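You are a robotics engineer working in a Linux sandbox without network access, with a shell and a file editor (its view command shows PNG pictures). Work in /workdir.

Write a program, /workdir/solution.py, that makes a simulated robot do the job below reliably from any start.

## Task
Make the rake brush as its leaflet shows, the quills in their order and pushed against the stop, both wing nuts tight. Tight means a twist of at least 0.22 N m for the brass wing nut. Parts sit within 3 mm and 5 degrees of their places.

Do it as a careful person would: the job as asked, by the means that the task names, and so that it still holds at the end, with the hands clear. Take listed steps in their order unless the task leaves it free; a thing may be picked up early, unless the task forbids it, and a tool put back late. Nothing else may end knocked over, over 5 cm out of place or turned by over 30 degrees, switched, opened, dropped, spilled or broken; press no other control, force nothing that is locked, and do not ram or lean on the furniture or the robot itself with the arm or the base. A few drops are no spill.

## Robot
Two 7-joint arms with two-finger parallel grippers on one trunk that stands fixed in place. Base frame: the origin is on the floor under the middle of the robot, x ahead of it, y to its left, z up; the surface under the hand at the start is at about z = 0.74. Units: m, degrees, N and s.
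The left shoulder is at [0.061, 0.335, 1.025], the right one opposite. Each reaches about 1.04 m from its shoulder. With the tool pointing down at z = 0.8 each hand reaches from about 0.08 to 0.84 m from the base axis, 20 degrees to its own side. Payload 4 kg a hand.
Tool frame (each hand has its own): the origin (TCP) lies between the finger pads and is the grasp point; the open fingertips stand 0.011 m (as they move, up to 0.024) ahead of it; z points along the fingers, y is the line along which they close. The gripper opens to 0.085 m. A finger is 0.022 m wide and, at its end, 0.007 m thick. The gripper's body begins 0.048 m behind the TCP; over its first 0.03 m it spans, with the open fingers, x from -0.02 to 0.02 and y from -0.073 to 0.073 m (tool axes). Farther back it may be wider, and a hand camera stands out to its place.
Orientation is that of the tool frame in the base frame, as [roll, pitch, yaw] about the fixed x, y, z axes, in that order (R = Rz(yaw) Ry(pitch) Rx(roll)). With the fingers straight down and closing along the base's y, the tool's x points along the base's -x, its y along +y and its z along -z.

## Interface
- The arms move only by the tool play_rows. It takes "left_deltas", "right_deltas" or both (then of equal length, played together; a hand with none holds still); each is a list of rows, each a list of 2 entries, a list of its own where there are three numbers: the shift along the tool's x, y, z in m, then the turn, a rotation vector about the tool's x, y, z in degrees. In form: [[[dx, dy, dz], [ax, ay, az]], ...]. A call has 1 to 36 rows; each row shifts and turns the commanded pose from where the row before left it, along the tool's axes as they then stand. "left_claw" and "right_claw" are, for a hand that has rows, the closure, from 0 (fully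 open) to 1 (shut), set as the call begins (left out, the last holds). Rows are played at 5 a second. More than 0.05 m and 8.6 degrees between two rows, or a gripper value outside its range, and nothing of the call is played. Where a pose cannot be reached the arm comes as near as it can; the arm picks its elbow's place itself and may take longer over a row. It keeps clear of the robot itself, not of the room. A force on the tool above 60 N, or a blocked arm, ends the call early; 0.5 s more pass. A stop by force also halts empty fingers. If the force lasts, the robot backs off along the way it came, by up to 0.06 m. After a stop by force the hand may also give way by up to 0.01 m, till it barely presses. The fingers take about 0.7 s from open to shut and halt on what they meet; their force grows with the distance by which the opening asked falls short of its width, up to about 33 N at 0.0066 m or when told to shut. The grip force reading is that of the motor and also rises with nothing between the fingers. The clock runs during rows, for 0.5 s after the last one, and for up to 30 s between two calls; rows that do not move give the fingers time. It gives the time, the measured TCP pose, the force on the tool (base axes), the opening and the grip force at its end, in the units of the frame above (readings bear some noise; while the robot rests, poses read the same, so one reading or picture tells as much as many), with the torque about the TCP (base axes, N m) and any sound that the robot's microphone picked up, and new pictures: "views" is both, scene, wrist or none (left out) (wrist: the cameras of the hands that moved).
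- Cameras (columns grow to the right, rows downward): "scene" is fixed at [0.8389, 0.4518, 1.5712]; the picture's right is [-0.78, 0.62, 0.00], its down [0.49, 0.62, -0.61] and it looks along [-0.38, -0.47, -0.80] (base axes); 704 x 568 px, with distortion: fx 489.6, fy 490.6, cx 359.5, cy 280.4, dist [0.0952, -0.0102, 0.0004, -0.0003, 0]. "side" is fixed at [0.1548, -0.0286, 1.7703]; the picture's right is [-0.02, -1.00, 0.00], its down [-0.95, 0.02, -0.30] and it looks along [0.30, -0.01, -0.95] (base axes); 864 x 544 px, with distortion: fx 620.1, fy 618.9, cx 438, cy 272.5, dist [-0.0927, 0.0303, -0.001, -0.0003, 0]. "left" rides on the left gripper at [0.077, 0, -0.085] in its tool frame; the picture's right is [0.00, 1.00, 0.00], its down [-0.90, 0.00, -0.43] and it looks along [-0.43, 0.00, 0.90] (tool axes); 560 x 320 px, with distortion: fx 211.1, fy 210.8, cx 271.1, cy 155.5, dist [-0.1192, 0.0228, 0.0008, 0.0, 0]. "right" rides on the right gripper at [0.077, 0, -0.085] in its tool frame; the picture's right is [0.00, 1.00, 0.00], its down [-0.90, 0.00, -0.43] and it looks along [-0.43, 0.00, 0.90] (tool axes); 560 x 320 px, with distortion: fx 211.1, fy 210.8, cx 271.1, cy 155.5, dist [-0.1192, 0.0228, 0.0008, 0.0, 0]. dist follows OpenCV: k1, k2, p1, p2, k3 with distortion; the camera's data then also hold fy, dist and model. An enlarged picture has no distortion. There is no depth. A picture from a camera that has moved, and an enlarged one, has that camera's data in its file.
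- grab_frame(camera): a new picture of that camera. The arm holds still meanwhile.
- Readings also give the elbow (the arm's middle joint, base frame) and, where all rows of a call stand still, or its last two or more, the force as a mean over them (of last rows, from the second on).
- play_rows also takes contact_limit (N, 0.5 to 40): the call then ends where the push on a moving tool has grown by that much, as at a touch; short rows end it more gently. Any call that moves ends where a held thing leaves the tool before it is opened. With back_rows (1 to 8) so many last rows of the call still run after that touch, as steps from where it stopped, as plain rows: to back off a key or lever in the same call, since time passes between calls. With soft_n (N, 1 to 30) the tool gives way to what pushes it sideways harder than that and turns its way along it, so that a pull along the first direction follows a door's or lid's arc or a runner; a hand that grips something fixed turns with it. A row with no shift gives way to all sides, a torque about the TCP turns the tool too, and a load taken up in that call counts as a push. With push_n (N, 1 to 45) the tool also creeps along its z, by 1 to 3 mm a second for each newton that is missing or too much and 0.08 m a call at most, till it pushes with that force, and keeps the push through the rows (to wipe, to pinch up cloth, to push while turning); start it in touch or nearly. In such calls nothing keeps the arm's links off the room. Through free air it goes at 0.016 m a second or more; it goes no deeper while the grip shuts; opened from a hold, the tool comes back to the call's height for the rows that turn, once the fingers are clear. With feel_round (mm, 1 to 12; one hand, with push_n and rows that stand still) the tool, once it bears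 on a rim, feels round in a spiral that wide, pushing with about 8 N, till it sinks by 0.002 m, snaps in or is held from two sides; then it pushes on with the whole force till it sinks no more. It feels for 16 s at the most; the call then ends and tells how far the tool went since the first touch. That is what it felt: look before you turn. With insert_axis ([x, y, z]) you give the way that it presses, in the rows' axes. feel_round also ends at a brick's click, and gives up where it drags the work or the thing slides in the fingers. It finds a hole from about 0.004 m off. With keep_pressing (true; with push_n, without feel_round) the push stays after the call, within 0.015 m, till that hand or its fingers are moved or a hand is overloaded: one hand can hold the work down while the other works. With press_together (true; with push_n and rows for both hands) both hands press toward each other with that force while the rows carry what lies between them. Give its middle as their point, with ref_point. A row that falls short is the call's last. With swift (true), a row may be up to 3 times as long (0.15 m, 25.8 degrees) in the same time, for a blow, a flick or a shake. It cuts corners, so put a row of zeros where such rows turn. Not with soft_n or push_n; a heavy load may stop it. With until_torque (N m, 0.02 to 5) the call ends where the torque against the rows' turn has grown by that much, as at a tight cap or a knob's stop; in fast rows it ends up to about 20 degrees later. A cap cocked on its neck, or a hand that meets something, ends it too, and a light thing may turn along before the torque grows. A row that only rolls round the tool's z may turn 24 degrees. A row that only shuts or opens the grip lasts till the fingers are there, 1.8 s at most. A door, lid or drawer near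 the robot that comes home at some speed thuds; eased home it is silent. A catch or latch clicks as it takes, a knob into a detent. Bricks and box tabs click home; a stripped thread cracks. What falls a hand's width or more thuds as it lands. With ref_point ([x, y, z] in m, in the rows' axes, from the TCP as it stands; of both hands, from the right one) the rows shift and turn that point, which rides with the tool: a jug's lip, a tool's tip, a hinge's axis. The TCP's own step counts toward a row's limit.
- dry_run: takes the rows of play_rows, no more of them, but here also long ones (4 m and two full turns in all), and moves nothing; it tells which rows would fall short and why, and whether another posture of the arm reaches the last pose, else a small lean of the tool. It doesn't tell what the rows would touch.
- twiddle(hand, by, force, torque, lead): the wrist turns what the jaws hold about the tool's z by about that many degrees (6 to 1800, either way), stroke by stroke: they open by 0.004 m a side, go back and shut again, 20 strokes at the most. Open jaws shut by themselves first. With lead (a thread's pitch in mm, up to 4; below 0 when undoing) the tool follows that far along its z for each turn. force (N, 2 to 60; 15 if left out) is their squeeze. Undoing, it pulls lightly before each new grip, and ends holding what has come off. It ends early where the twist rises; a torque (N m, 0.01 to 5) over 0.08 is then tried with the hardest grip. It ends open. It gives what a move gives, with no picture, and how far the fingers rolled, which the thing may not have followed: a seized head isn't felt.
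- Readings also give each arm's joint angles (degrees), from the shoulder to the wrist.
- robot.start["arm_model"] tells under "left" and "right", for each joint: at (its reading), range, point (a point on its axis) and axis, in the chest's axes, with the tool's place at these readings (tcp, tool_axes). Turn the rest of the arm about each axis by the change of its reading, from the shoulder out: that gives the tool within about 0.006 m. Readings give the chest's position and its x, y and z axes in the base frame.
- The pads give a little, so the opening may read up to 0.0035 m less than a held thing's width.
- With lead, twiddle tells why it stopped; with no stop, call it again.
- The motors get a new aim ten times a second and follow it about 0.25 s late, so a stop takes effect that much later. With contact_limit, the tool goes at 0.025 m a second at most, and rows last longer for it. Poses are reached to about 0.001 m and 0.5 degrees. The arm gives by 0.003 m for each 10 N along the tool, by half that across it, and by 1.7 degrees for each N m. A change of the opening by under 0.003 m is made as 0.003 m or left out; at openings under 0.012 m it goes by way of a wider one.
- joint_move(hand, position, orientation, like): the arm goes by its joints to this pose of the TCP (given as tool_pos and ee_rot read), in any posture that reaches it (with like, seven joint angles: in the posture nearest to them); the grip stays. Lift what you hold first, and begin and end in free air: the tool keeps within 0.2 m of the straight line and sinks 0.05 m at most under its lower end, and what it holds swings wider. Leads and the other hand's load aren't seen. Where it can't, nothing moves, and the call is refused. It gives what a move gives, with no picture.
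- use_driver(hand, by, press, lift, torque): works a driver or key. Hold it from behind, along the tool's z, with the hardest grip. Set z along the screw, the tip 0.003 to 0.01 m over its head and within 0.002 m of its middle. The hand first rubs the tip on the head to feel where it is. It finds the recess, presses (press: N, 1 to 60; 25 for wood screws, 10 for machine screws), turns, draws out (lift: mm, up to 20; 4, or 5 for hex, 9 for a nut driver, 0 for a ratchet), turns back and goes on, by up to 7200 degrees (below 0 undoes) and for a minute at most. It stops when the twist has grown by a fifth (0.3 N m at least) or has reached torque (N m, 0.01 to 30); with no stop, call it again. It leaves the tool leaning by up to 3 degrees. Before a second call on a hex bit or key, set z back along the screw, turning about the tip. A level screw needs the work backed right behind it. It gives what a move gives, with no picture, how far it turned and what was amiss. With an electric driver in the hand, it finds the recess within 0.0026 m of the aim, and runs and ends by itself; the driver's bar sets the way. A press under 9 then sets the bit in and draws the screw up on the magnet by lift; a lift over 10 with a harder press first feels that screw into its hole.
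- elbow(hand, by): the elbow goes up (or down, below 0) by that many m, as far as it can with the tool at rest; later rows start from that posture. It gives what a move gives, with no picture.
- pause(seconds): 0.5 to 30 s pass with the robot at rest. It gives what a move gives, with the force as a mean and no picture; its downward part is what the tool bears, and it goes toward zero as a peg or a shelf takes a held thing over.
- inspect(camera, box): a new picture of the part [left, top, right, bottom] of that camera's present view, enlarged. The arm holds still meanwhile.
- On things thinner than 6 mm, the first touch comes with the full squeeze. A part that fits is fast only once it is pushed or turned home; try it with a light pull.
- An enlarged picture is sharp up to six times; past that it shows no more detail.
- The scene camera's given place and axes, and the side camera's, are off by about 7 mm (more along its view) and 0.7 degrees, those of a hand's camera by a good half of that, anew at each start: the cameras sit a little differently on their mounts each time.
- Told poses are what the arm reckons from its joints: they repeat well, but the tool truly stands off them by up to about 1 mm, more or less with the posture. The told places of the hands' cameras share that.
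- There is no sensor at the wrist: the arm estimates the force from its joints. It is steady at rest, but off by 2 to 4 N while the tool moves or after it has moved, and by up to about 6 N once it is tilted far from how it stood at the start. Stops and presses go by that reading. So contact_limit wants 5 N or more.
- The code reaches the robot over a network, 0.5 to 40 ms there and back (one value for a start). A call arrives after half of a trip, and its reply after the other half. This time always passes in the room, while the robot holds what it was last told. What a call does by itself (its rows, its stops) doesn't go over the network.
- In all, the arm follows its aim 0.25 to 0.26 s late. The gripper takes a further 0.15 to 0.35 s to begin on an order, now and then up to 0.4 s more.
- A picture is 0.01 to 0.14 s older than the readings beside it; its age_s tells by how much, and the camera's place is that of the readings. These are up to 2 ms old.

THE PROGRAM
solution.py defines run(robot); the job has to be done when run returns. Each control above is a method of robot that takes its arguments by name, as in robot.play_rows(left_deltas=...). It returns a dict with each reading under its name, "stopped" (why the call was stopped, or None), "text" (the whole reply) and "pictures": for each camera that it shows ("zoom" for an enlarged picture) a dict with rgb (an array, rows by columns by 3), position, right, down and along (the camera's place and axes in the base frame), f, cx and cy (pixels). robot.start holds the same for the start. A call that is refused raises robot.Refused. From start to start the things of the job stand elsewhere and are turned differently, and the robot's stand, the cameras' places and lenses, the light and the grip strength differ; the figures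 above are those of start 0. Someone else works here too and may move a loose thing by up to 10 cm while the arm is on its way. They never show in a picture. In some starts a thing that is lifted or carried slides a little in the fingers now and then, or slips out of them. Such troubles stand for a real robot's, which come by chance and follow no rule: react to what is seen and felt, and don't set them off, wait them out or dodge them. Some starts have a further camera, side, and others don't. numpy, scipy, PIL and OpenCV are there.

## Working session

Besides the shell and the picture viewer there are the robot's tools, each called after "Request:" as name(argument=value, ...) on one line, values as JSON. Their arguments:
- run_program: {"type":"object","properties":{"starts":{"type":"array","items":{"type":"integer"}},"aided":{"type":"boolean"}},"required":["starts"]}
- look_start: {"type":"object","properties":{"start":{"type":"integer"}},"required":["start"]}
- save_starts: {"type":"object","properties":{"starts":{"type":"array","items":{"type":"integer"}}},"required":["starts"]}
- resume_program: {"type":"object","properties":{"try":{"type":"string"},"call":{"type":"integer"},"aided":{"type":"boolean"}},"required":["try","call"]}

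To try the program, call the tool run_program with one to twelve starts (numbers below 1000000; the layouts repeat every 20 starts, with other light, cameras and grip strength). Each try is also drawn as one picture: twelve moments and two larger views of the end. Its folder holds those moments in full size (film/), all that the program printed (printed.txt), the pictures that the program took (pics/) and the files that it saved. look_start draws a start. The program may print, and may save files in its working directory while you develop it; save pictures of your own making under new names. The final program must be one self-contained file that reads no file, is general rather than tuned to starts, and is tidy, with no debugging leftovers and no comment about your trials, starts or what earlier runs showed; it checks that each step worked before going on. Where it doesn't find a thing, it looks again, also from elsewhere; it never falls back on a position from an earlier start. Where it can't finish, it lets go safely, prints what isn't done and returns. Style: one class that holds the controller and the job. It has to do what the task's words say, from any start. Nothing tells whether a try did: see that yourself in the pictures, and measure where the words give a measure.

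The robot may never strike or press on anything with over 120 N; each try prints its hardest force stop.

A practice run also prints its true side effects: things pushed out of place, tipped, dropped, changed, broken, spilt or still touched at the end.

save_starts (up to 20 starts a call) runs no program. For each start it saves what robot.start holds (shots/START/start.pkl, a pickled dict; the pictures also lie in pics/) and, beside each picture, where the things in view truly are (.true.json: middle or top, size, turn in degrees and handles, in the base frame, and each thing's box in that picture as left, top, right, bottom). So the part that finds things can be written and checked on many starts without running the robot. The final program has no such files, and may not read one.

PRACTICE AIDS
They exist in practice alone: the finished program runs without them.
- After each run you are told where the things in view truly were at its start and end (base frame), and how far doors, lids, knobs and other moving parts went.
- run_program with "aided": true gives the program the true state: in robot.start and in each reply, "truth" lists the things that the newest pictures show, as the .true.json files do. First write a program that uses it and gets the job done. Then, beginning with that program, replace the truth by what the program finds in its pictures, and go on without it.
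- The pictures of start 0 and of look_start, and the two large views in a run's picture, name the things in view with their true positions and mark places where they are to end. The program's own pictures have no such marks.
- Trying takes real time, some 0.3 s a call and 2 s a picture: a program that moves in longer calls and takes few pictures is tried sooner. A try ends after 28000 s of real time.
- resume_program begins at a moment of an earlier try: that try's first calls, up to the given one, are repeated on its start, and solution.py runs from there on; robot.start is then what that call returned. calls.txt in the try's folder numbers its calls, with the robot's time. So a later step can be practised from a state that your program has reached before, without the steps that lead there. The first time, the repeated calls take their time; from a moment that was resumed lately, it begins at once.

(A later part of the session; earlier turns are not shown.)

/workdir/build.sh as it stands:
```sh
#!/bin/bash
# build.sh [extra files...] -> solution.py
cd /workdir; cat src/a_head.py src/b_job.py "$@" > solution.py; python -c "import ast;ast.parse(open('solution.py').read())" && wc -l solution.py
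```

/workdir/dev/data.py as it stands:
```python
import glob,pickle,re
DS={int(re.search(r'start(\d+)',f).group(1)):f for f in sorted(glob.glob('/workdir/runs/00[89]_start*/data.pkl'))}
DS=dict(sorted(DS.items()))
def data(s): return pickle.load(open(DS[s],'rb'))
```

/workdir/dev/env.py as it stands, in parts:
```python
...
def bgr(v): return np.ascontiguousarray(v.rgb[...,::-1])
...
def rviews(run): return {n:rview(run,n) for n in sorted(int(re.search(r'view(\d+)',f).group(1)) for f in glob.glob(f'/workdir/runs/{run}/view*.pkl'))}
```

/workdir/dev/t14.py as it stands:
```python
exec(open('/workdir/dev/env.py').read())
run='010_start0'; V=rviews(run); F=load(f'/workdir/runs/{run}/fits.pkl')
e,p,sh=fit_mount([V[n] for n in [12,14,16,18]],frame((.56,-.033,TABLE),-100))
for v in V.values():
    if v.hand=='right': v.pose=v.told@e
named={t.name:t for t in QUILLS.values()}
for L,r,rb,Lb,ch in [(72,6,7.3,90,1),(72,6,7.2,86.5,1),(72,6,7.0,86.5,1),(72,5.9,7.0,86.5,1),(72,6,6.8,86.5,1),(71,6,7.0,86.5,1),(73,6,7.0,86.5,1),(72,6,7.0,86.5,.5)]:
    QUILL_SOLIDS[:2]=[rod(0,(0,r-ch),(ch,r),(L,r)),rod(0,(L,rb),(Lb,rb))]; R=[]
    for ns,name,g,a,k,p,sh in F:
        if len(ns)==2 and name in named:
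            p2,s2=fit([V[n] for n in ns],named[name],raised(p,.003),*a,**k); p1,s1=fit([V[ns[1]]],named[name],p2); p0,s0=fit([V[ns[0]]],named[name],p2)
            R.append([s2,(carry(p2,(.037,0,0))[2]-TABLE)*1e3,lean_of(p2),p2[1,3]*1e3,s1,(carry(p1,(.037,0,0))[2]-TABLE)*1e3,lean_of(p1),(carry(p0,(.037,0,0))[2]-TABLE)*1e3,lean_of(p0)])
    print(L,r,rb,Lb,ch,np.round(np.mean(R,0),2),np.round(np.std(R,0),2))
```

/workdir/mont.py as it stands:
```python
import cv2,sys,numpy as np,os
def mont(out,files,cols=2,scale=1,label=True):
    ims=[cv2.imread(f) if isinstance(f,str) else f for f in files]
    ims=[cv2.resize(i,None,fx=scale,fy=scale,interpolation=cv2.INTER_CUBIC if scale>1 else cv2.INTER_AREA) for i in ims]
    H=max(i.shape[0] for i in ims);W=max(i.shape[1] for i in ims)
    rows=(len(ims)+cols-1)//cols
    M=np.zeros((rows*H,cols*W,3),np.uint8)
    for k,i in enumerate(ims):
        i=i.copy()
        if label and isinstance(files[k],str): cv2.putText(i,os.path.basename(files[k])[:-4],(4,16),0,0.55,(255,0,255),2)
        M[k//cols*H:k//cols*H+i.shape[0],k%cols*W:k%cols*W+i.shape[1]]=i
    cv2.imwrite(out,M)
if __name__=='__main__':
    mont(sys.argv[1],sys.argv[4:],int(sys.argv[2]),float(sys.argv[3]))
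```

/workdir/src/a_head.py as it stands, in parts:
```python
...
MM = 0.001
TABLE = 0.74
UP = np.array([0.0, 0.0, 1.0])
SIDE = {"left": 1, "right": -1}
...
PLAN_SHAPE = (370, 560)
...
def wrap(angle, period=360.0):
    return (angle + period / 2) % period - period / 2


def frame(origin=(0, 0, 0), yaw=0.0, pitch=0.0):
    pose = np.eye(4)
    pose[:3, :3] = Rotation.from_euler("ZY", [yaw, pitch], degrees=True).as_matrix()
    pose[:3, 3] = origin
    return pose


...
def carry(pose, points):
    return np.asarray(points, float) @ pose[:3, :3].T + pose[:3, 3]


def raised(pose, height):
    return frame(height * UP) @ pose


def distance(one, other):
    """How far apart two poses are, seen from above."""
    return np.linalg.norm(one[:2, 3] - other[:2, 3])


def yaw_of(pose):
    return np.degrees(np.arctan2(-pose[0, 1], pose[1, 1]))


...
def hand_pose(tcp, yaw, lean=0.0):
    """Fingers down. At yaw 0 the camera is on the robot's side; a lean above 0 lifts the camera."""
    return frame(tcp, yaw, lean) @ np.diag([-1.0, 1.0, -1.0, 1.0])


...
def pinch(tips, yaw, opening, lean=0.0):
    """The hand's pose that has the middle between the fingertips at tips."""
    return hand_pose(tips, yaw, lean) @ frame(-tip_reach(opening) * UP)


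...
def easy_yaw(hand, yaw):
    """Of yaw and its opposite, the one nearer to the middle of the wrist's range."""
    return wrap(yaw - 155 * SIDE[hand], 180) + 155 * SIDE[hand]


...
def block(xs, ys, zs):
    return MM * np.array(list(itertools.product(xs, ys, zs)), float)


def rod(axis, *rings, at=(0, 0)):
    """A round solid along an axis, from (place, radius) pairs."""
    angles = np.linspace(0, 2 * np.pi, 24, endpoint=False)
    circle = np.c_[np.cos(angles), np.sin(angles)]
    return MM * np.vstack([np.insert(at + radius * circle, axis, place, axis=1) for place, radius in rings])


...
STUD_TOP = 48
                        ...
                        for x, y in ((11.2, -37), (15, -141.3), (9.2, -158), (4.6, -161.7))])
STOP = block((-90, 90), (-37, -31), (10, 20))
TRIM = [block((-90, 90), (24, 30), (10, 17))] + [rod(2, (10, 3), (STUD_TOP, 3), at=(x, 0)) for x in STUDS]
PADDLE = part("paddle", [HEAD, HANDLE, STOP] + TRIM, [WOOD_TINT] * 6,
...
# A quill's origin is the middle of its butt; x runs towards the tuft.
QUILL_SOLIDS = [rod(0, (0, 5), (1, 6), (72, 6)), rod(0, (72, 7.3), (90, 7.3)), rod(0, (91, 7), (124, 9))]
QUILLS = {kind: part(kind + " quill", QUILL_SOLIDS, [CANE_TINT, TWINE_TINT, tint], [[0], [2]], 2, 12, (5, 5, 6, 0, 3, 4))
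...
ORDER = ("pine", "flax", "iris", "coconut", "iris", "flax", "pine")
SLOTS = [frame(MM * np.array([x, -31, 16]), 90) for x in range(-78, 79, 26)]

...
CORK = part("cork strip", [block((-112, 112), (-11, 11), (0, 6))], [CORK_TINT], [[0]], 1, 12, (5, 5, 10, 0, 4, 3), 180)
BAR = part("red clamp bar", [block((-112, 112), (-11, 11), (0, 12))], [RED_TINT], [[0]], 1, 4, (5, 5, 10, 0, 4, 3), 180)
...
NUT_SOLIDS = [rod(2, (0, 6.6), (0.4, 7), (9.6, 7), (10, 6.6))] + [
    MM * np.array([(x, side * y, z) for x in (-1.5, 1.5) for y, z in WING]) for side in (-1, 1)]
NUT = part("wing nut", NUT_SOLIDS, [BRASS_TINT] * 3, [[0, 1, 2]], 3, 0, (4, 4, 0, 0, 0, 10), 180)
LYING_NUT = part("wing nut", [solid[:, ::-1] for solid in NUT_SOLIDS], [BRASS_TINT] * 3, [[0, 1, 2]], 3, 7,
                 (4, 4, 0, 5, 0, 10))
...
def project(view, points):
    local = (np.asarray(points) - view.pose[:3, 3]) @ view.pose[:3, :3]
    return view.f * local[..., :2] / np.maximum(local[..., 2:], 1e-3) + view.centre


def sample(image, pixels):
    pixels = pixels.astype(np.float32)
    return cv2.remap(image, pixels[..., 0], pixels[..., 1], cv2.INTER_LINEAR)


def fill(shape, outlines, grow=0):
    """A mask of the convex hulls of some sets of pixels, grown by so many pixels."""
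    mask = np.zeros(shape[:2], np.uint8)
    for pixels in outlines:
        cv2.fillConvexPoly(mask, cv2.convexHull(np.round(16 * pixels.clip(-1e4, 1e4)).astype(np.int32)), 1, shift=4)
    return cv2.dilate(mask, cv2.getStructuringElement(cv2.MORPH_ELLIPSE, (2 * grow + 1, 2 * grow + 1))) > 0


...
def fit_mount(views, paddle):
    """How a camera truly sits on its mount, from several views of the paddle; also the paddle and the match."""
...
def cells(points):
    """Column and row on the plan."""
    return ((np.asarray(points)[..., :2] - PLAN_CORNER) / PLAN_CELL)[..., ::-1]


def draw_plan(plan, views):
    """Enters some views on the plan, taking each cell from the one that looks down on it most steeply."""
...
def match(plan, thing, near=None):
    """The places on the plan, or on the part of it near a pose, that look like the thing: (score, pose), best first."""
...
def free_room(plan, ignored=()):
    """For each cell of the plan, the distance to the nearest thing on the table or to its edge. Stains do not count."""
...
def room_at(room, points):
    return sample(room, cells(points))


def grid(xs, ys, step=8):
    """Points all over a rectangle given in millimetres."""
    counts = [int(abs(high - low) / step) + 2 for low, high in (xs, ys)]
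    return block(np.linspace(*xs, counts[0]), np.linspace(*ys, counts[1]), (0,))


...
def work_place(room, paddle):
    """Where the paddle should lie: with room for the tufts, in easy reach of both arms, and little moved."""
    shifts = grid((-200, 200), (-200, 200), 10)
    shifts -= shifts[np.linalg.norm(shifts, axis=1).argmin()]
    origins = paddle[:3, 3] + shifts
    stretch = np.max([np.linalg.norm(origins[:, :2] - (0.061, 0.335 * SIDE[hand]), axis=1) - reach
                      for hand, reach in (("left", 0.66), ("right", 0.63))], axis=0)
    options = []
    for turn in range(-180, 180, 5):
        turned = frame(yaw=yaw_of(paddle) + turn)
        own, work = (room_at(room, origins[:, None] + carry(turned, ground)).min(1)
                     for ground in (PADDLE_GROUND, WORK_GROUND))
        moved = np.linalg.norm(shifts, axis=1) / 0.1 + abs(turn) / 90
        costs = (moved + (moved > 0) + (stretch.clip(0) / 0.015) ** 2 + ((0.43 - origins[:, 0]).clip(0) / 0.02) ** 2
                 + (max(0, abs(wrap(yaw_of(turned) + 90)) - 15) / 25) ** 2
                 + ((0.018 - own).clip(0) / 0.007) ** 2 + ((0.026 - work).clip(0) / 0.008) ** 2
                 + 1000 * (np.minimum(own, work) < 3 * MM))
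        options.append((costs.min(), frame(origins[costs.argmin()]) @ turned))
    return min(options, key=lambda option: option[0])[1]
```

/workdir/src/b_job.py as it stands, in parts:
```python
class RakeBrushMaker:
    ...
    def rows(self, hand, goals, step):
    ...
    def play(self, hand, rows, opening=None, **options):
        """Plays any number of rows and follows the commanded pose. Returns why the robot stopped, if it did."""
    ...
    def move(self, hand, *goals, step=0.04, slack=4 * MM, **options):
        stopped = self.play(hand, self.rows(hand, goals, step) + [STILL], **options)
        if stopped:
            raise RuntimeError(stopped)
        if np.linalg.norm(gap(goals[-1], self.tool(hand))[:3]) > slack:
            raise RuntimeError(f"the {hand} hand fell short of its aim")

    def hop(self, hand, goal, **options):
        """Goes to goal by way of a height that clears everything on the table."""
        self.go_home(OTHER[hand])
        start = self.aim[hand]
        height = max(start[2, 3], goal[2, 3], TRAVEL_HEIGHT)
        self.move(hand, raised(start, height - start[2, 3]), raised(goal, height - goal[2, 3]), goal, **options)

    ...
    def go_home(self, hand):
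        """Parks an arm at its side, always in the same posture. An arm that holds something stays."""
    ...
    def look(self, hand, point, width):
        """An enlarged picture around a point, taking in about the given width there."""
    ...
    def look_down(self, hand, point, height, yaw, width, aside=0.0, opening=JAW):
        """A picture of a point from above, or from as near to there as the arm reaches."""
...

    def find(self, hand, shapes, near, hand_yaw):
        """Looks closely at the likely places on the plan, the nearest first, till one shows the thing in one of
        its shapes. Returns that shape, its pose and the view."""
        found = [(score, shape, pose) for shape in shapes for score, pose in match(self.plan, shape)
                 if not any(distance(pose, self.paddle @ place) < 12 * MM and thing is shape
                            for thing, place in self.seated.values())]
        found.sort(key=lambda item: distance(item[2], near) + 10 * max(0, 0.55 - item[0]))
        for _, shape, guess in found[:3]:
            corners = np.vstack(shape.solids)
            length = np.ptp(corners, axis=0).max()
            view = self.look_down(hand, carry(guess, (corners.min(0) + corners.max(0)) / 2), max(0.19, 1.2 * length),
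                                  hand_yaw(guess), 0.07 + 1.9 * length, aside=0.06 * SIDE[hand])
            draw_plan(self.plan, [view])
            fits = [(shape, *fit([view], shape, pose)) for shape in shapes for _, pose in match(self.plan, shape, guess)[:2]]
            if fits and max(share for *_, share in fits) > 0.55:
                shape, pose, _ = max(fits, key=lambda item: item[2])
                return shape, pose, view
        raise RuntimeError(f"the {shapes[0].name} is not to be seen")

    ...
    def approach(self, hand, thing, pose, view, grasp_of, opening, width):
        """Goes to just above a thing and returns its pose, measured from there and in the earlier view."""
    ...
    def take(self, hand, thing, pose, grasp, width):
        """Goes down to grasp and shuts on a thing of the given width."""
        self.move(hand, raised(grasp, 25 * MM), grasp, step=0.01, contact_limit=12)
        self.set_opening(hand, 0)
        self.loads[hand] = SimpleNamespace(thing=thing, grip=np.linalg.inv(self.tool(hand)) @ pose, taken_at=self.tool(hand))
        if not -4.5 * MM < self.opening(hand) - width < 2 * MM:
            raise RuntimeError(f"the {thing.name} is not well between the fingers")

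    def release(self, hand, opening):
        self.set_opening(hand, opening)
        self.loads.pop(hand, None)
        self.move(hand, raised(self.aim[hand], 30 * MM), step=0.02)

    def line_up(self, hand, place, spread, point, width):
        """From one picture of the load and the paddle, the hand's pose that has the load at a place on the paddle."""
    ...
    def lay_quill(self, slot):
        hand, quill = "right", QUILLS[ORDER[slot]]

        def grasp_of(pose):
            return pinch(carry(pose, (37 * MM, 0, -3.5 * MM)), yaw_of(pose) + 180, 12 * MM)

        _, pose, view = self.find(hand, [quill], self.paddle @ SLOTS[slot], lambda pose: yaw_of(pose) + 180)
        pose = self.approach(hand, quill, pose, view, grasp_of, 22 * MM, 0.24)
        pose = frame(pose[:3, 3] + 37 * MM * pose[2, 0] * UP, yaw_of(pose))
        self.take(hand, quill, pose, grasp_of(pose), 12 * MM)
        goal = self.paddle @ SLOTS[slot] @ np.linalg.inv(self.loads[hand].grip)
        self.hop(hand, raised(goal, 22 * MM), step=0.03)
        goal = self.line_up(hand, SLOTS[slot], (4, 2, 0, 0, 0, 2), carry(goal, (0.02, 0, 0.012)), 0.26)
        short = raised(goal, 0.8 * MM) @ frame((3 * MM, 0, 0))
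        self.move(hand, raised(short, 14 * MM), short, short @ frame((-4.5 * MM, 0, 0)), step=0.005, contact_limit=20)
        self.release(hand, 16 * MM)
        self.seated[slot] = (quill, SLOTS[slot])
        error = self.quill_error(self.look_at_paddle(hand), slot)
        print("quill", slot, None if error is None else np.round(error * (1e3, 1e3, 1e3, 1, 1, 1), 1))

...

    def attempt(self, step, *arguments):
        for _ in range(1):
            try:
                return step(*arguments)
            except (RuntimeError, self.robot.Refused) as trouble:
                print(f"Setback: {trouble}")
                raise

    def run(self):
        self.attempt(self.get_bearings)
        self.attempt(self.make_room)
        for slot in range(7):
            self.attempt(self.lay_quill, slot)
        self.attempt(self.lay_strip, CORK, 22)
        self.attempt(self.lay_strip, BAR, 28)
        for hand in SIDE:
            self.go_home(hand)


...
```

```bash
cd /workdir && sed -i 's/in \[(72,6,7.3,90,1).*\]:/in [(70,6,7.3,86,1),(70,6,7.1,85,1),(70.5,6,7.3,85,1),(70.5,5.9,7.3,85,1),(70,5.9,7.3,85,.7),(70,5.9,7.1,85,.7),(70.5,5.9,7.5,85,.7),(69.5,5.9,7.2,85,.5)]:/' dev/t14.py && python dev/t14.py
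```

```text
70 6 7.3 86 1 [   0.86   12.82    0.16 -219.63    0.86   10.75   -1.17   12.03    0.16] [0.02 0.24 0.19 1.72 0.03 0.92 0.69 0.22 0.13]
70 6 7.1 85 1 [   0.88   13.21    0.27 -219.93    0.87   11.97   -0.43   13.34    0.04] [0.01 0.37 0.11 1.75 0.02 0.66 0.45 0.27 0.2 ]
70.5 6 7.3 85 1 [   0.87   13.02    0.56 -219.58    0.88   11.73   -0.08   13.11   -0.03] [0.04 0.34 0.12 1.75 0.01 0.4  0.37 0.28 0.09]
70.5 5.9 7.3 85 1 [   0.88   13.26    0.5  -219.65    0.88   12.41    0.18   13.37   -0.09] [0.01 0.32 0.1  1.73 0.01 0.57 0.37 0.21 0.16]
70 5.9 7.3 85 0.7 [   0.86   13.27    0.37 -220.      0.86   11.9    -0.32   13.02   -0.05] [0.01 0.36 0.11 1.75 0.02 0.89 0.53 0.33 0.18]
70 5.9 7.1 85 0.7 [   0.87   13.32    0.45 -220.02    0.87   12.53    0.15   13.43    0.23] [0.02 0.34 0.11 1.75 0.01 0.74 0.49 0.24 0.18]
70.5 5.9 7.5 85 0.7 [   0.87   13.08    0.54 -219.7     0.89   11.53   -0.13   12.56   -0.27] [0.01 0.33 0.07 1.75 0.01 0.65 0.47 0.42 0.11]
69.5 5.9 7.2 85 0.5 [   0.87   13.3     0.33 -220.25    0.86   12.15   -0.44   13.49    0.28] [0.01 0.32 0.12 1.73 0.02 0.94 0.66 0.21 0.15]
```

```bash
cd /workdir && python - <<'EOF'
s=open('src/a_head.py').read()
s=s.replace("rod(0, (0, 5), (1, 6), (72, 6)), rod(0, (72, 7.3), (90, 7.3)), rod(0, (91, 7), (124, 9))","rod(0, (0, 5), (1, 6), (70.3, 6)), rod(0, (70.3, 7.3), (85.5, 7.3)), rod(0, (87, 6.5), (124, 9))")
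open('src/a_head.py','w').write(s)
s=open('src/b_job.py').read()
old=s[s.index("    def find(self"):s.index("            corners = np.vstack")]
new='''    def find(self, hand, shapes, near, hand_yaw):
        """Looks closely at the likely places on the plan, the nearest first, till one shows the thing in one of
        its shapes. Returns that shape, its pose and the view."""
        plan = self.plan.copy()
        used = [carry(self.paddle @ place, solid) for thing, place in self.seated.values() for solid in thing.solids
                if thing.name == shapes[0].name or (shapes[0] is NUT and thing is not BAR and thing is not CORK)]
        plan[fill(PLAN_SHAPE, [cells(solid) for solid in used], 2)] = 0
        found = [(score, shape, pose) for shape in shapes for score, pose in match(plan, shape)]
        found.sort(key=lambda item: distance(item[2], near) + 10 * max(0, 0.55 - item[0]))
        for _, shape, guess in found[:3]:
'''
s=s.replace(old,new)
s=s.replace("(37 * MM, 0, -3.5 * MM)","(37 * MM, 0, -3.5 * MM)").replace("short @ frame((-4.5 * MM, 0, 0))","short @ frame((-5 * MM, 0, 0))")
s=s.replace('''    def attempt(self''','''    def stand_nut(self, hand, pose, view):
        """Takes a lying nut by its wing tips and tips it over onto its base, on a free spot beside the handle."""
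        def grasp_of(pose):
            return pinch(carry(pose, (13 * MM, 0, 0)) - 2.7 * MM * UP, yaw_of(pose) + 180, 34 * MM, -15)

        pose = self.approach(hand, LYING_NUT, pose, view, grasp_of, 46 * MM, 0.1)
        pose[2, 3] = TABLE + 7 * MM
        self.take(hand, LYING_NUT, pose, grasp_of(pose), 34 * MM)
        room = free_room(self.plan, [carry(pose, solid) for solid in LYING_NUT.solids])
        spots = carry(self.paddle, grid((-60 * SIDE[hand], -240 * SIDE[hand]), (-95, -240)))
        costs = (np.linalg.norm(spots - pose[:3, 3], axis=1) + 30 * (0.05 - room_at(room, spots[None])[0]).clip(0)
                 + 10 * (0.35 - spots[:, 0]).clip(0))
        spot = spots[costs.argmin()]
        goal = hand_pose((0, 0, 0), yaw_of(self.paddle) + 90 + 90 * SIDE[hand], 55)
        nut = goal @ self.loads[hand].grip
        goal[:3, 3] = spot - nut[:3, 3] + (1 * MM + (nut[2, 3] - carry(nut, NUT_SOLIDS[0][:, ::-1])[:, 2].min())) * UP
        self.hop(hand, raised(goal, 40 * MM), step=0.03)
        self.move(hand, goal, step=0.005, contact_limit=12)
        self.release(hand, 46 * MM)
        return frame(spot, yaw_of(goal))

    def start_nut(self, hand):
        near = self.paddle @ frame((-0.1 * SIDE[hand], -0.15, 0))
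        shape, pose, view = self.find(hand, [NUT, LYING_NUT], near, lambda pose: 180)
        if shape is LYING_NUT:
            spot = self.stand_nut(hand, pose, view)
            draw_plan(self.plan, [self.look_down(hand, spot[:3, 3], 0.19, yaw_of(spot), 0.3)])
            shape, pose, view = self.find(hand, [NUT, LYING_NUT], spot, lambda pose: easy_yaw(hand, yaw_of(pose)))

        def grasp_of(pose):
            return pinch(carry(pose, (0, 0, 7 * MM)), easy_yaw(hand, yaw_of(pose)), 34 * MM)

        pose = self.approach(hand, NUT, pose, view, grasp_of, 46 * MM, 0.1)
        pose[2, 3] = TABLE
        self.take(hand, NUT, pose, grasp_of(pose), 34 * MM)
        grip = self.loads[hand].grip
        place = min((frame((-0.1 * SIDE[hand], 0, STUD_TOP * MM), yaw) for yaw in (90, 270)),
                    key=lambda place: abs(wrap(yaw_of(self.paddle @ place @ np.linalg.inv(grip)) - 180)))
        goal = self.paddle @ place @ np.linalg.inv(grip)
        self.hop(hand, raised(goal, 14 * MM), step=0.03)
        for height in (4, 2):
            goal = self.line_up(hand, place, (4, 4, 0, 0, 0, 6), carry(goal, (0, 0, 0.035)), 0.22)
            self.move(hand, raised(goal, height * MM), step=0.005, contact_limit=10)
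        self.look(hand, carry(goal, (0, 0, 0.03)), 0.06)
        self.goal = goal
        self.fit_nut()

    def fit_nut(self):
        pass

    def attempt(self''')
s=s.replace('''        for hand in SIDE:
            self.go_home(hand)
''','''        self.attempt(self.start_nut, "left")
''')
open('src/b_job.py','w').write(s)
EOF
./build.sh dev/debug.py
```

```text
890 solution.py
```

Request:
run_program(starts=[0], aided=true)

```text
start 0: the program ran to its end; ended at 119 s after 57 calls; force stops 0; side effects: none; picture: runs/011_start0/film.png
truly, at the start (base frame, m): rake brush paddle middle [0.496, -0.022, 0.764], turned -100.0 degrees; pine needle quill middle [0.471, -0.282, 0.752], turned -2.0 degrees; flax quill middle [0.622, -0.287, 0.752], turned -2.0 degrees; iris leaf quill middle [0.395, -0.28, 0.752], turned -2.0 degrees; coconut fibre quill middle [0.584, -0.286, 0.752], turned -2.0 degrees; iris leaf quill middle [0.508, -0.284, 0.752], turned -2.0 degrees; flax quill middle [0.434, -0.281, 0.752], turned 178.0 degrees; pine needle quill middle [0.548, -0.285, 0.752], turned 178.0 degrees; cork strip middle [0.481, 0.167, 0.755], turned 5.0 degrees; red clamp bar middle [0.612, 0.309, 0.746], turned -177.0 degrees; brass wing nut middle [0.345, 0.052, 0.747], turned 160.0 degrees; brass wing nut middle [0.34, -0.024, 0.747], turned 81.0 degrees; quill rest middle [0.51, -0.257, 0.745], turned -92.0 degrees; bar rest middle [0.479, 0.194, 0.746], turned -85.0 degrees; purple paint pan middle [0.557, -0.498, 0.748], turned -90.0 degrees; black paint pan middle [0.619, -0.498, 0.748], turned -90.0 degrees
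truly, at the end (base frame, m): rake brush paddle middle [0.444, -0.06, 0.764], turned -94.0 degrees; pine needle quill middle [0.472, -0.283, 0.752], turned -2.0 degrees; flax quill middle [0.624, -0.287, 0.752], turned -2.0 degrees; iris leaf quill middle [0.396, -0.28, 0.752], turned -2.0 degrees; coconut fibre quill middle [0.586, -0.286, 0.752], turned -2.0 degrees; iris leaf quill middle [0.51, -0.284, 0.752], turned -2.0 degrees; flax quill middle [0.435, -0.282, 0.752], turned 178.0 degrees; pine needle quill middle [0.62, -0.019, 0.748], turned 119.0 degrees; cork strip middle [0.481, 0.167, 0.755], turned 5.0 degrees; red clamp bar middle [0.612, 0.309, 0.746], turned -177.0 degrees; brass wing nut middle [0.345, 0.052, 0.747], turned 160.0 degrees; brass wing nut middle [0.34, -0.024, 0.747], turned 81.0 degrees; quill rest middle [0.511, -0.257, 0.745], turned -92.0 degrees; bar rest middle [0.479, 0.194, 0.746], turned -85.0 degrees; rake brush leaflet middle [0.795, -0.012, 0.873], turned -81.0 degrees; red t-shirt middle [0.539, 0.671, 0.756], its own corners (two of the hem, then the upper outer ends) [[0.467, 0.622, 0.742], [0.643, 0.555, 0.752], [0.623, 0.658, 0.749], [0.561, 0.781, 0.741]], the middle of its top edge [0.624, 0.629, 0.746], 36% lying open
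Setback: the paddle is not where it was
Traceback (most recent call last):
  File "solution.py", line 884, in run
    _main(robot)
    ~~~~~^^^^^^^
  File "solution.py", line 890, in _main
    RakeBrushMaker(_Robot(robot)).run()
    ~~~~~~~~~~~~~~~~~~~~~~~~~~~~~~~~~^^
  File "solution.py", line 807, in run
    self.attempt(self.lay_quill, slot)
    ~~~~~~~~~~~~^^^^^^^^^^^^^^^^^^^^^^
  File "solution.py", line 798, in attempt
    return step(*arguments)
  File "solution.py", line 863, in w
    r = g(self, *a, **k)
  File "solution.py", line 718, in lay_quill
    error = self.quill_error(self.look_at_paddle(hand), slot)
                             ~~~~~~~~~~~~~~~~~~~^^^^^^
  File "solution.py", line 587, in look_at_paddle
    self.fit_paddle(view)
    ~~~~~~~~~~~~~~~^^^^^^
  File "solution.py", line 575, in fit_paddle
    raise RuntimeError("the paddle is not where it was")
RuntimeError: the paddle is not where it was
```

```bash
cd /workdir; sed -n '/start_nut/,$p' runs/011_start0/log.txt | cut -c1-190
```

```text
(no output)
```

```bash
cd /workdir; cat runs/011_start0/log.txt | cut -c1-190; cd runs/011_start0; ls *.jpg; python ../../mont.py /workdir/v/a.png 3 1 $(ls fit*.jpg | tail -6)
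```

```text
[0] == get_bearings
[18] mount right -3.0 -1.1 1.7 -0.2 -0.0 -0.5 share 0.99 paddle 560.6 -32.6 -100.1
[28] mount left 0.8 -2.5 2.0 0.5 0.1 -0.2 share 0.99 paddle 558.4 -33.6 -100.1
[28] == make_room
[31] move right miss -3.0 -0.1 -0.1 -0.0 -0.3 -0.3 F 0.6 -0.6 -0.1 j 46 38 11 91 0 45 -47
[32] fit001 paddle views [32] share 0.98 d -1.3 2.0 0.0 0.0 0.0 0.1 at 560.5 -32.6 0.0 yaw -100.1 lean 0.0
[34] move right miss 0.4 -0.0 -0.8 -0.0 0.1 0.1 F -0.7 -0.2 0.2 j 38 49 6 86 -6 45 -40
[35] opening right 0.0 -> 23.9
[39] opening right 42.0 -> 42.4
[42] fit002 paddle views [42] share 0.98 d -0.6 0.7 0.0 0.0 0.0 -0.2 at 559.1 -33.0 0.0 yaw -90.3 lean 0.0
[44] == lay_quill 0
[46] fit003 pine quill views [46] share 0.97 d 0.0 -1.5 -0.6 0.0 0.2 0.4 at 550.5 -220.0 11.4 yaw -91.6 lean -0.2
[48] fit004 pine quill views [46, 48] share 0.93 d 0.3 0.4 1.0 0.0 -0.1 0.0 at 550.8 -220.3 12.4 yaw -91.6 lean -0.2
[49] move right miss 0.0 0.1 0.5 -0.0 -0.3 -0.0 F -0.9 0.3 0.2 j 21 46 21 97 -23 42 -80
[50] opening right 0.0 -> 12.0
[52] fit005 pine quill views [52] share 0.78 d 1.7 0.8 -0.0 0.0 0.0 0.5 at 530.0 46.2 36.8 yaw 0.1 lean 0.1
[52] fit006 paddle views [52] share 0.98 d -1.2 -0.8 0.0 0.0 0.0 0.3 at 558.2 -31.7 0.0 yaw -90.1 lean 0.0
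[53] move right miss 0.2 -0.0 0.3 0.0 0.1 -0.2 F 0.3 -0.3 0.2 j 38 58 2 63 -1 59 -36
[54] opening right 16.0 -> 15.5
[57] fit007 paddle views [57] share 0.00 d 0.1 -3.1 0.0 0.0 0.0 1.4 at 555.1 -31.8 0.0 yaw -88.7 lean 0.0
fit001.jpg
fit002.jpg
fit003.jpg
fit004.jpg
fit005.jpg
fit006.jpg
fit007.jpg
```

View /workdir/v/a.png

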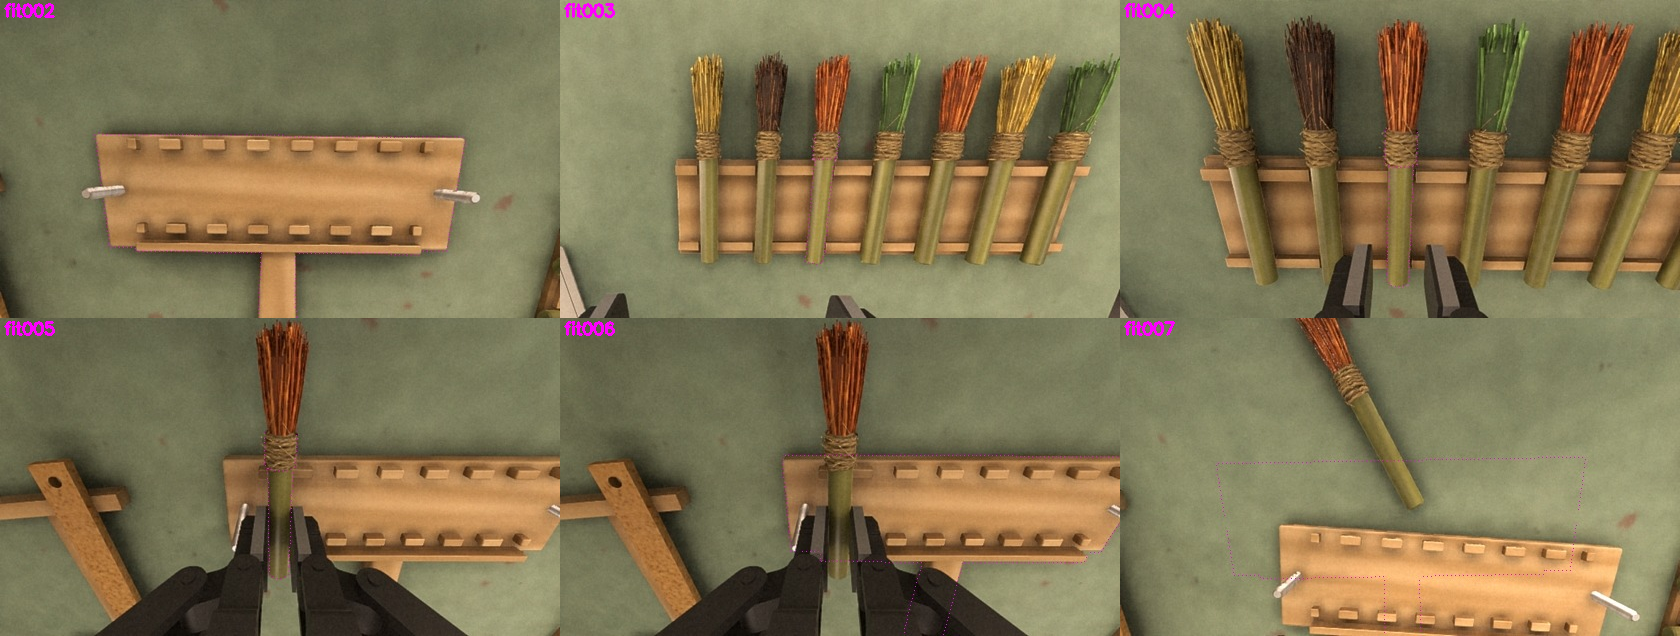

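```bash
cd /workdir/runs/011_start0; sed -n '/^\[53\]/,$p' text.txt | cut -c1-600; ls film; tail -8 calls.txt | cut -c1-150; python - <<'EOF'
import cv2,glob,sys
sys.path.insert(0,'/workdir')
from mont import mont
fs=sorted(glob.glob('film/*'))[-4:]
mont('/workdir/v/a.png',[cv2.imread(f)[120:420,200:500] for f in fs],4,1.5); print(fs)
EOF
```

```text
[53] play_rows {'right_deltas': 7, 'contact_limit': 20} 
 clock: 114.8
left_tool_pos: [0.4201, 0.4802, 0.9996]
left_ee_rot: [-179.8, -0.1, -59.7]
left_force: [-1.8, 2.3, 2.1]
left_ft_torque: [-0.4, -0.12, -0.05]
left_opening: 0.0853
left_grasp_force: 0.1
left_joint angles: [-34.0, 14.5, -14.0, 99.1, 3.7, 66.6, 78.7]
left_elbow: [0.1431, 0.3929, 1.4331]
right_tool_pos: [0.5608, 0.0458, 0.777]
right_ee_rot: [179.9, -0.1, -0.4]
right_force: [0.3, -0.3, 0.2]
right_ft_torque: [0.29, 0.07, 0.04]
right_opening: 0.012
right_grasp_force: 32.7
right_joint angles: [37.5, 57.9, 1.6, 63.1, -1.4, 59.0, -36.4]
right_elbow: [0.3459, -0.117, 1.2482]
right joints allow a turn about the tool's z of: [160.0, -240.0]
chest position: [-0.0001, 0.0001, 1.0248]
chest axes: [[1.0, 0.0, 0.0], [0.0, 1.0, 0.0], [0.0, 0.0, 1.0]]
[54] play_rows {'right_deltas': 1, 'right_claw': 0.8117647058823529} 
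 clock: 115.9
left_tool_pos: [0.4201, 0.4801, 0.9996]
left_ee_rot: [-179.8, -0.1, -59.7]
left_force: [-1.8, 2.3, 2.2]
left_mean force: [-1.78, 2.32, 2.19]
left_ft_torque: [-0.42, -0.14, -0.07]
left_opening: 0.0853
left_grasp_force: 0.1
left_joint angles: [-34.0, 14.5, -14.0, 99.1, 3.7, 66.6, 78.7]
left_elbow: [0.1431, 0.3929, 1.4331]
right_tool_pos: [0.5607, 0.0457, 0.7768]
right_ee_rot: [-179.9, 0.0, -0.3]
right_force: [-1.0, -1.0, -0.2]
right_mean force: [-0.52, -0.74, 0.17]
right_ft_torque: [0.27, 0.08, 0.09]
right_opening: 0.0155
right_grasp_force: 0.1
right_joint angles: [37.4, 57.8, 1.4, 63.3, -1.5, 58.8, -36.1]
right_elbow: [0.3461, -0.1179, 1.249]
right joints allow a turn about the tool's z of: [160.0, -240.0]
chest position: [-0.0001, 0.0001, 1.0248]
chest axes: [[1.0, 0.0, 0.0], [0.0, 1.0, 0.0], [0.0, 0.0, 1.0]]
[55] play_rows {'right_deltas': 3} 
 clock: 117.0
left_tool_pos: [0.4202, 0.4801, 0.9995]
left_ee_rot: [-179.8, -0.1, -59.7]
left_force: [-1.8, 2.2, 2.2]
left_ft_torque: [-0.38, -0.15, -0.05]
left_opening: 0.0853
left_grasp_force: 0.1
left_joint angles: [-34.0, 14.5, -14.0, 99.1, 3.7, 66.6, 78.7]
left_elbow: [0.1431, 0.3929, 1.4331]
right_tool_pos: [0.5602, 0.0458, 0.8058]
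right_ee_rot: [-179.9, -0.1, -0.4]
right_force: [-1.3, -0.3, -1.5]
right_ft_torque: [0.32, -0.02, 0.03]
right_opening: 0.0155
right_grasp_force: 0.0
right_joint angles: [37.5, 55.6, 1.5, 62.4, -1.4, 61.9, -36.4]
right_elbow: [0.3389, -0.1229, 1.263]
right joints allow a turn about the tool's z of: [160.0, -240.0]
chest position: [-0.0001, 0.0001, 1.0248]
chest axes: [[1.0, 0.0, 0.0], [0.0, 1.0, 0.0], [0.0, 0.0, 1.0]]
[56] play_rows {'right_deltas': 7, 'right_claw': 0.0} 
 clock: 118.9
left_tool_pos: [0.4201, 0.4802, 0.9995]
left_ee_rot: [-179.8, -0.1, -59.7]
left_force: [-1.1, 2.7, 1.5]
left_mean force: [-1.08, 2.61, 1.59]
left_ft_torque: [-0.46, -0.02, -0.06]
left_opening: 0.0853
left_grasp_force: 0.0
left_joint angles: [-34.0, 14.5, -14.0, 99.1, 3.7, 66.6, 78.7]
left_elbow: [0.1431, 0.3929, 1.4331]
right_tool_pos: [0.5085, -0.031, 0.8554]
right_ee_rot: [179.8, -10.1, -0.2]
right_force: [-0.1, -0.9, 1.0]
right_mean force: [-0.34, -0.93, 0.46]
right_ft_torque: [0.11, 0.16, 0.16]
right_opening: 0.0853
right_grasp_force: 0.0
right_joint angles: [40.7, 37.0, 5.5, 92.7, 4.2, 42.6, -39.6]
right_elbow: [0.2561, -0.1689, 1.361]
right joints allow a turn about the tool's z of: [190.0, -260.0]
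chest position: [-0.0001, 0.0001, 1.0248]
chest axes: [[1.0, 0.0, 0.0], [0.0, 1.0, 0.0], [0.0, 0.0, 1.0]]
00_0s.png
01_10s.png
02_24s.png
03_29s.png
04_51s.png
05_58s.png
06_78s.png
07_84s.png
08_95s.png
09_103s.png
10_115s.png
11_119s.png
50 108.9 s play_rows
51 112.8 s play_rows
52 112.8 s inspect
53 114.8 s play_rows
54 115.9 s play_rows
55 117.0 s play_rows
56 118.9 s play_rows
57 118.9 s inspect
['film/08_95s.png', 'film/09_103s.png', 'film/10_115s.png', 'film/11_119s.png']
```

View /workdir/v/a.png

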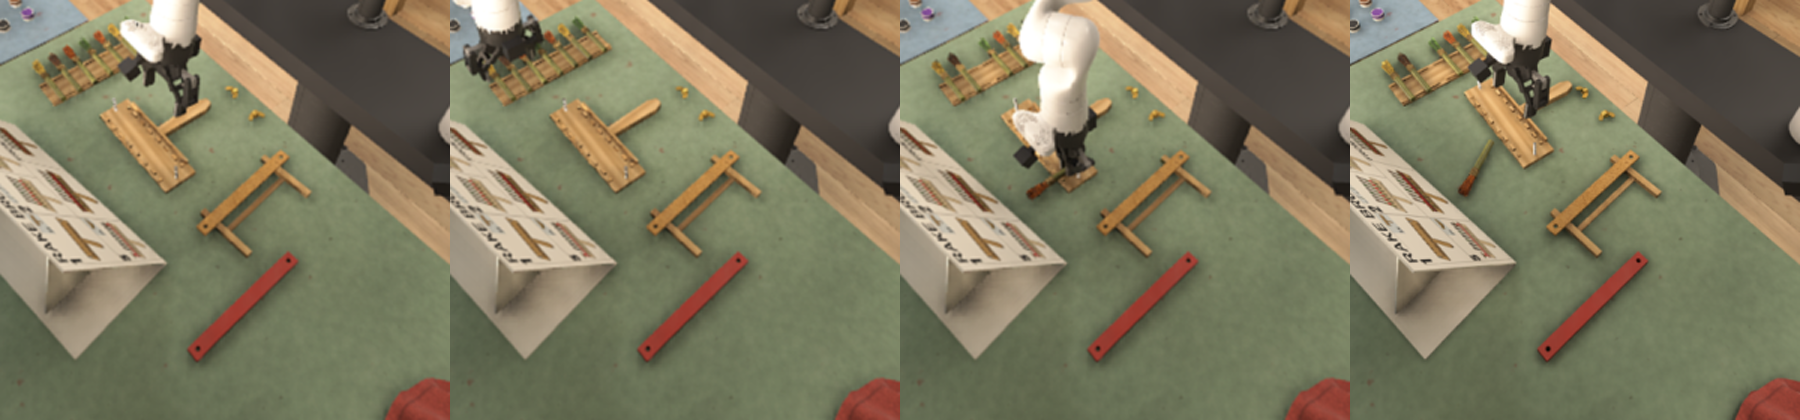

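```bash
cd /workdir && cat > dev/t15.py <<'EOF'
exec(open('/workdir/dev/env.py').read())
run='011_start0'; V=rviews(run)
vs=[V[n] for n in [12,14,16,18]]
e,P,sh=fit_mount(vs,frame((.56,-.033,TABLE),-100))
def rect(v,z,xs=(-115,115),ys=(-42,38),k=7):
    X,Y=np.meshgrid(np.arange(*xs,1/k),np.arange(ys[1],ys[0],-1/k)); return sample(bgr(v),project(v,carry(P,np.dstack([X,Y,0*X+z])*MM)))
for ys in((24.5,29.5),(-25.5,-20.5)):
  r=[]
  for z in np.arange(13,21,.5):
    a,b=[cv2.cvtColor(rect(v,z,(-60,60),ys),cv2.COLOR_BGR2GRAY).astype(float).mean(0) for v in vs[1:3]]
    r.append('%.1f:%.2f'%(z,np.corrcoef(np.diff(a).clip(0),np.diff(b).clip(0))[0,1]+np.corrcoef(np.diff(-a).clip(0),np.diff(-b).clip(0))[0,1]))
  print(*r)
o=[]
for v,z in ((vs[1],16),(vs[2],16),(vs[3],20)):
    im=rect(v,z)
    for x in range(-78,79,26):
        for d in(-6.7,6.7): cv2.line(im,(int((x+d+115)*7),0),(int((x+d+115)*7),560),(255,0,255),1)
    for y in(30,24,-20,-26,-31,-37): cv2.line(im,(0,int((38-y)*7)),(1610,int((38-y)*7)),(255,255,0),1)
    o.append(im)
mont('/workdir/v/a.png',o,1,0.8)
EOF
python dev/t15.py
```

```text
13.0:-0.12 13.5:-0.15 14.0:-0.17 14.5:-0.19 15.0:-0.18 15.5:-0.16 16.0:-0.14 16.5:-0.13 17.0:0.06 17.5:0.55 18.0:1.07 18.5:1.02 19.0:0.44 19.5:-0.09 20.0:-0.27 20.5:-0.28
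13.0:-0.25 13.5:-0.23 14.0:-0.19 14.5:-0.16 15.0:-0.15 15.5:-0.17 16.0:-0.17 16.5:-0.05 17.0:0.31 17.5:0.83 18.0:1.08 18.5:0.79 19.0:0.25 19.5:-0.12 20.0:-0.23 20.5:-0.23
```

View /workdir/v/a.png

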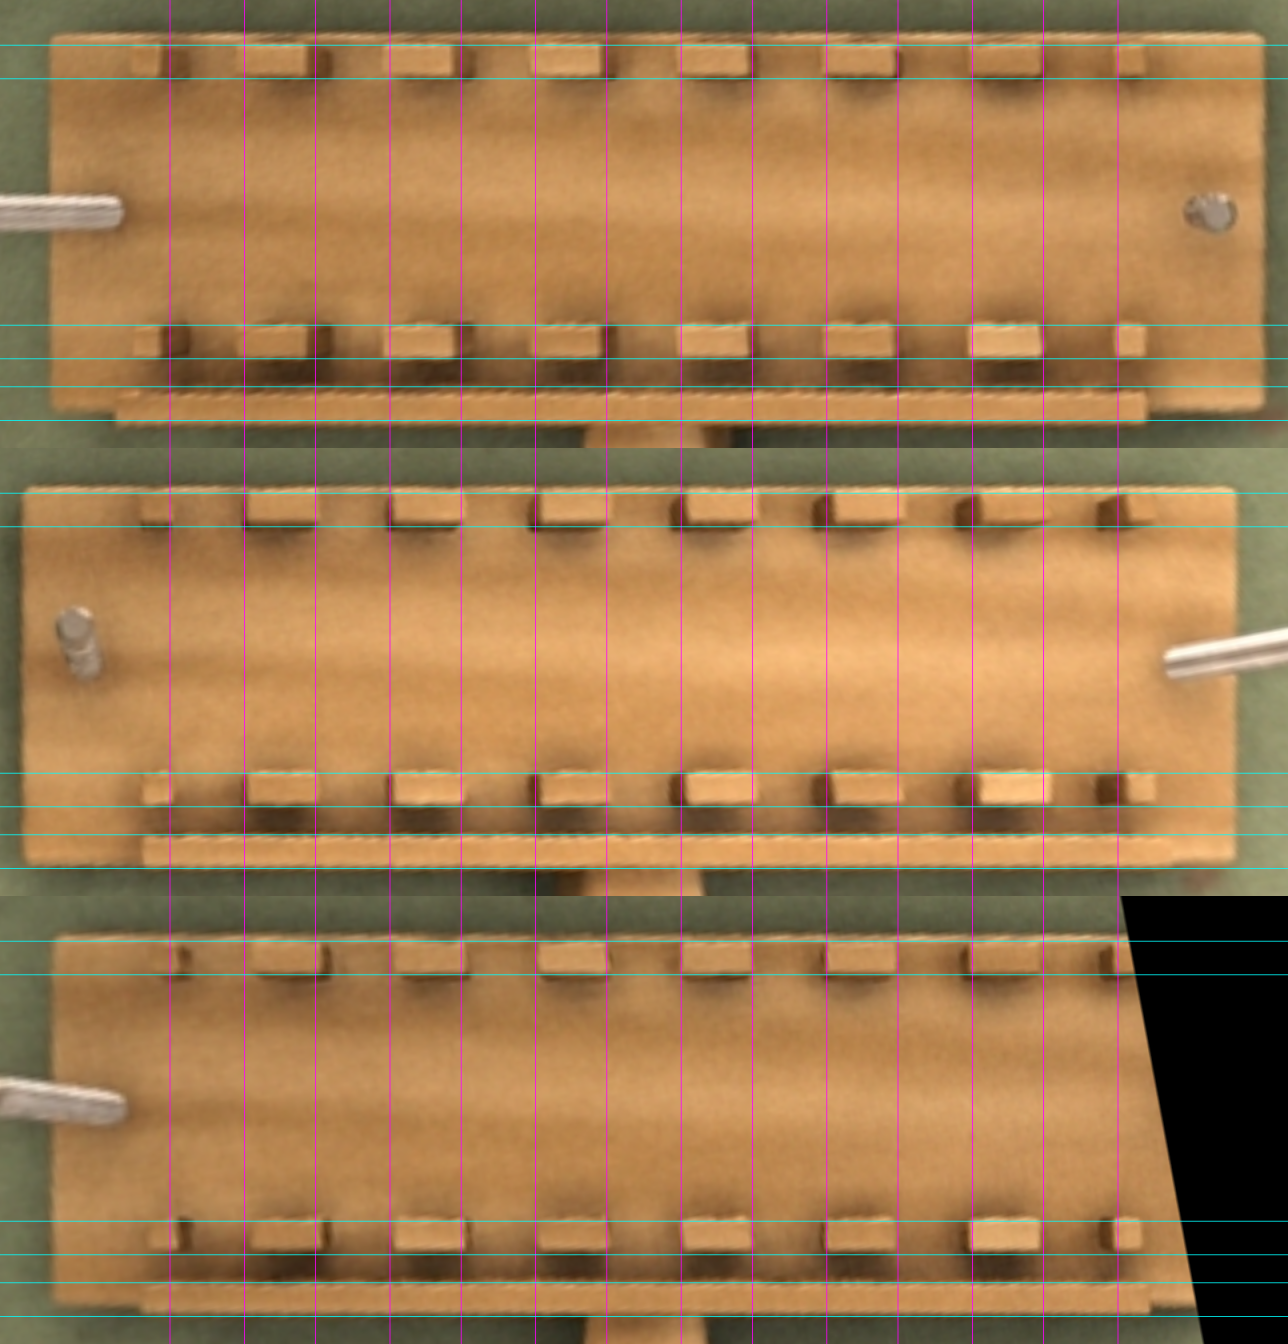

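```bash
cd /workdir && python - <<'EOF'
s=open('src/a_head.py').read()
s=s.replace("STOP = block((-90, 90), (-37, -31), (10, 20))","STOP = block((-90, 90), (-37, -32), (10, 20))").replace("(24, 30), (10, 17))","(24, 30), (10, 18))").replace("[x, -31, 16]","[x, -32, 16]")
s=s.replace("moved + (moved > 0)","moved + 2 * (moved > 0)").replace("(0.026 - work).clip(0) / 0.008","(0.024 - work).clip(0) / 0.008")
open('src/a_head.py','w').write(s)
s=open('src/b_job.py').read()
s=s.replace("(37 * MM, 0, -3.5 * MM)","(43.5 * MM, 0, -3.5 * MM)").replace("37 * MM * pose[2, 0]","43.5 * MM * pose[2, 0]")
old=s[s.index("        short = raised(goal, 0.8"):s.index("        self.release(hand, 16")]
new='''        way = [raised(goal, up * MM) @ frame((ahead * MM, 0, 0)) for ahead, up in ((3, 15), (3, 6.5), (-1.2, 6.5), (-1.8, 0.8))]
        self.move(hand, *way[:3], step=0.005, contact_limit=15)
        self.play(hand, self.rows(hand, way[3:], 0.002), contact_limit=6)
'''
s=s.replace(old,new)
open('src/b_job.py','w').write(s)
EOF
./build.sh dev/debug.py
```

```text
891 solution.py
```

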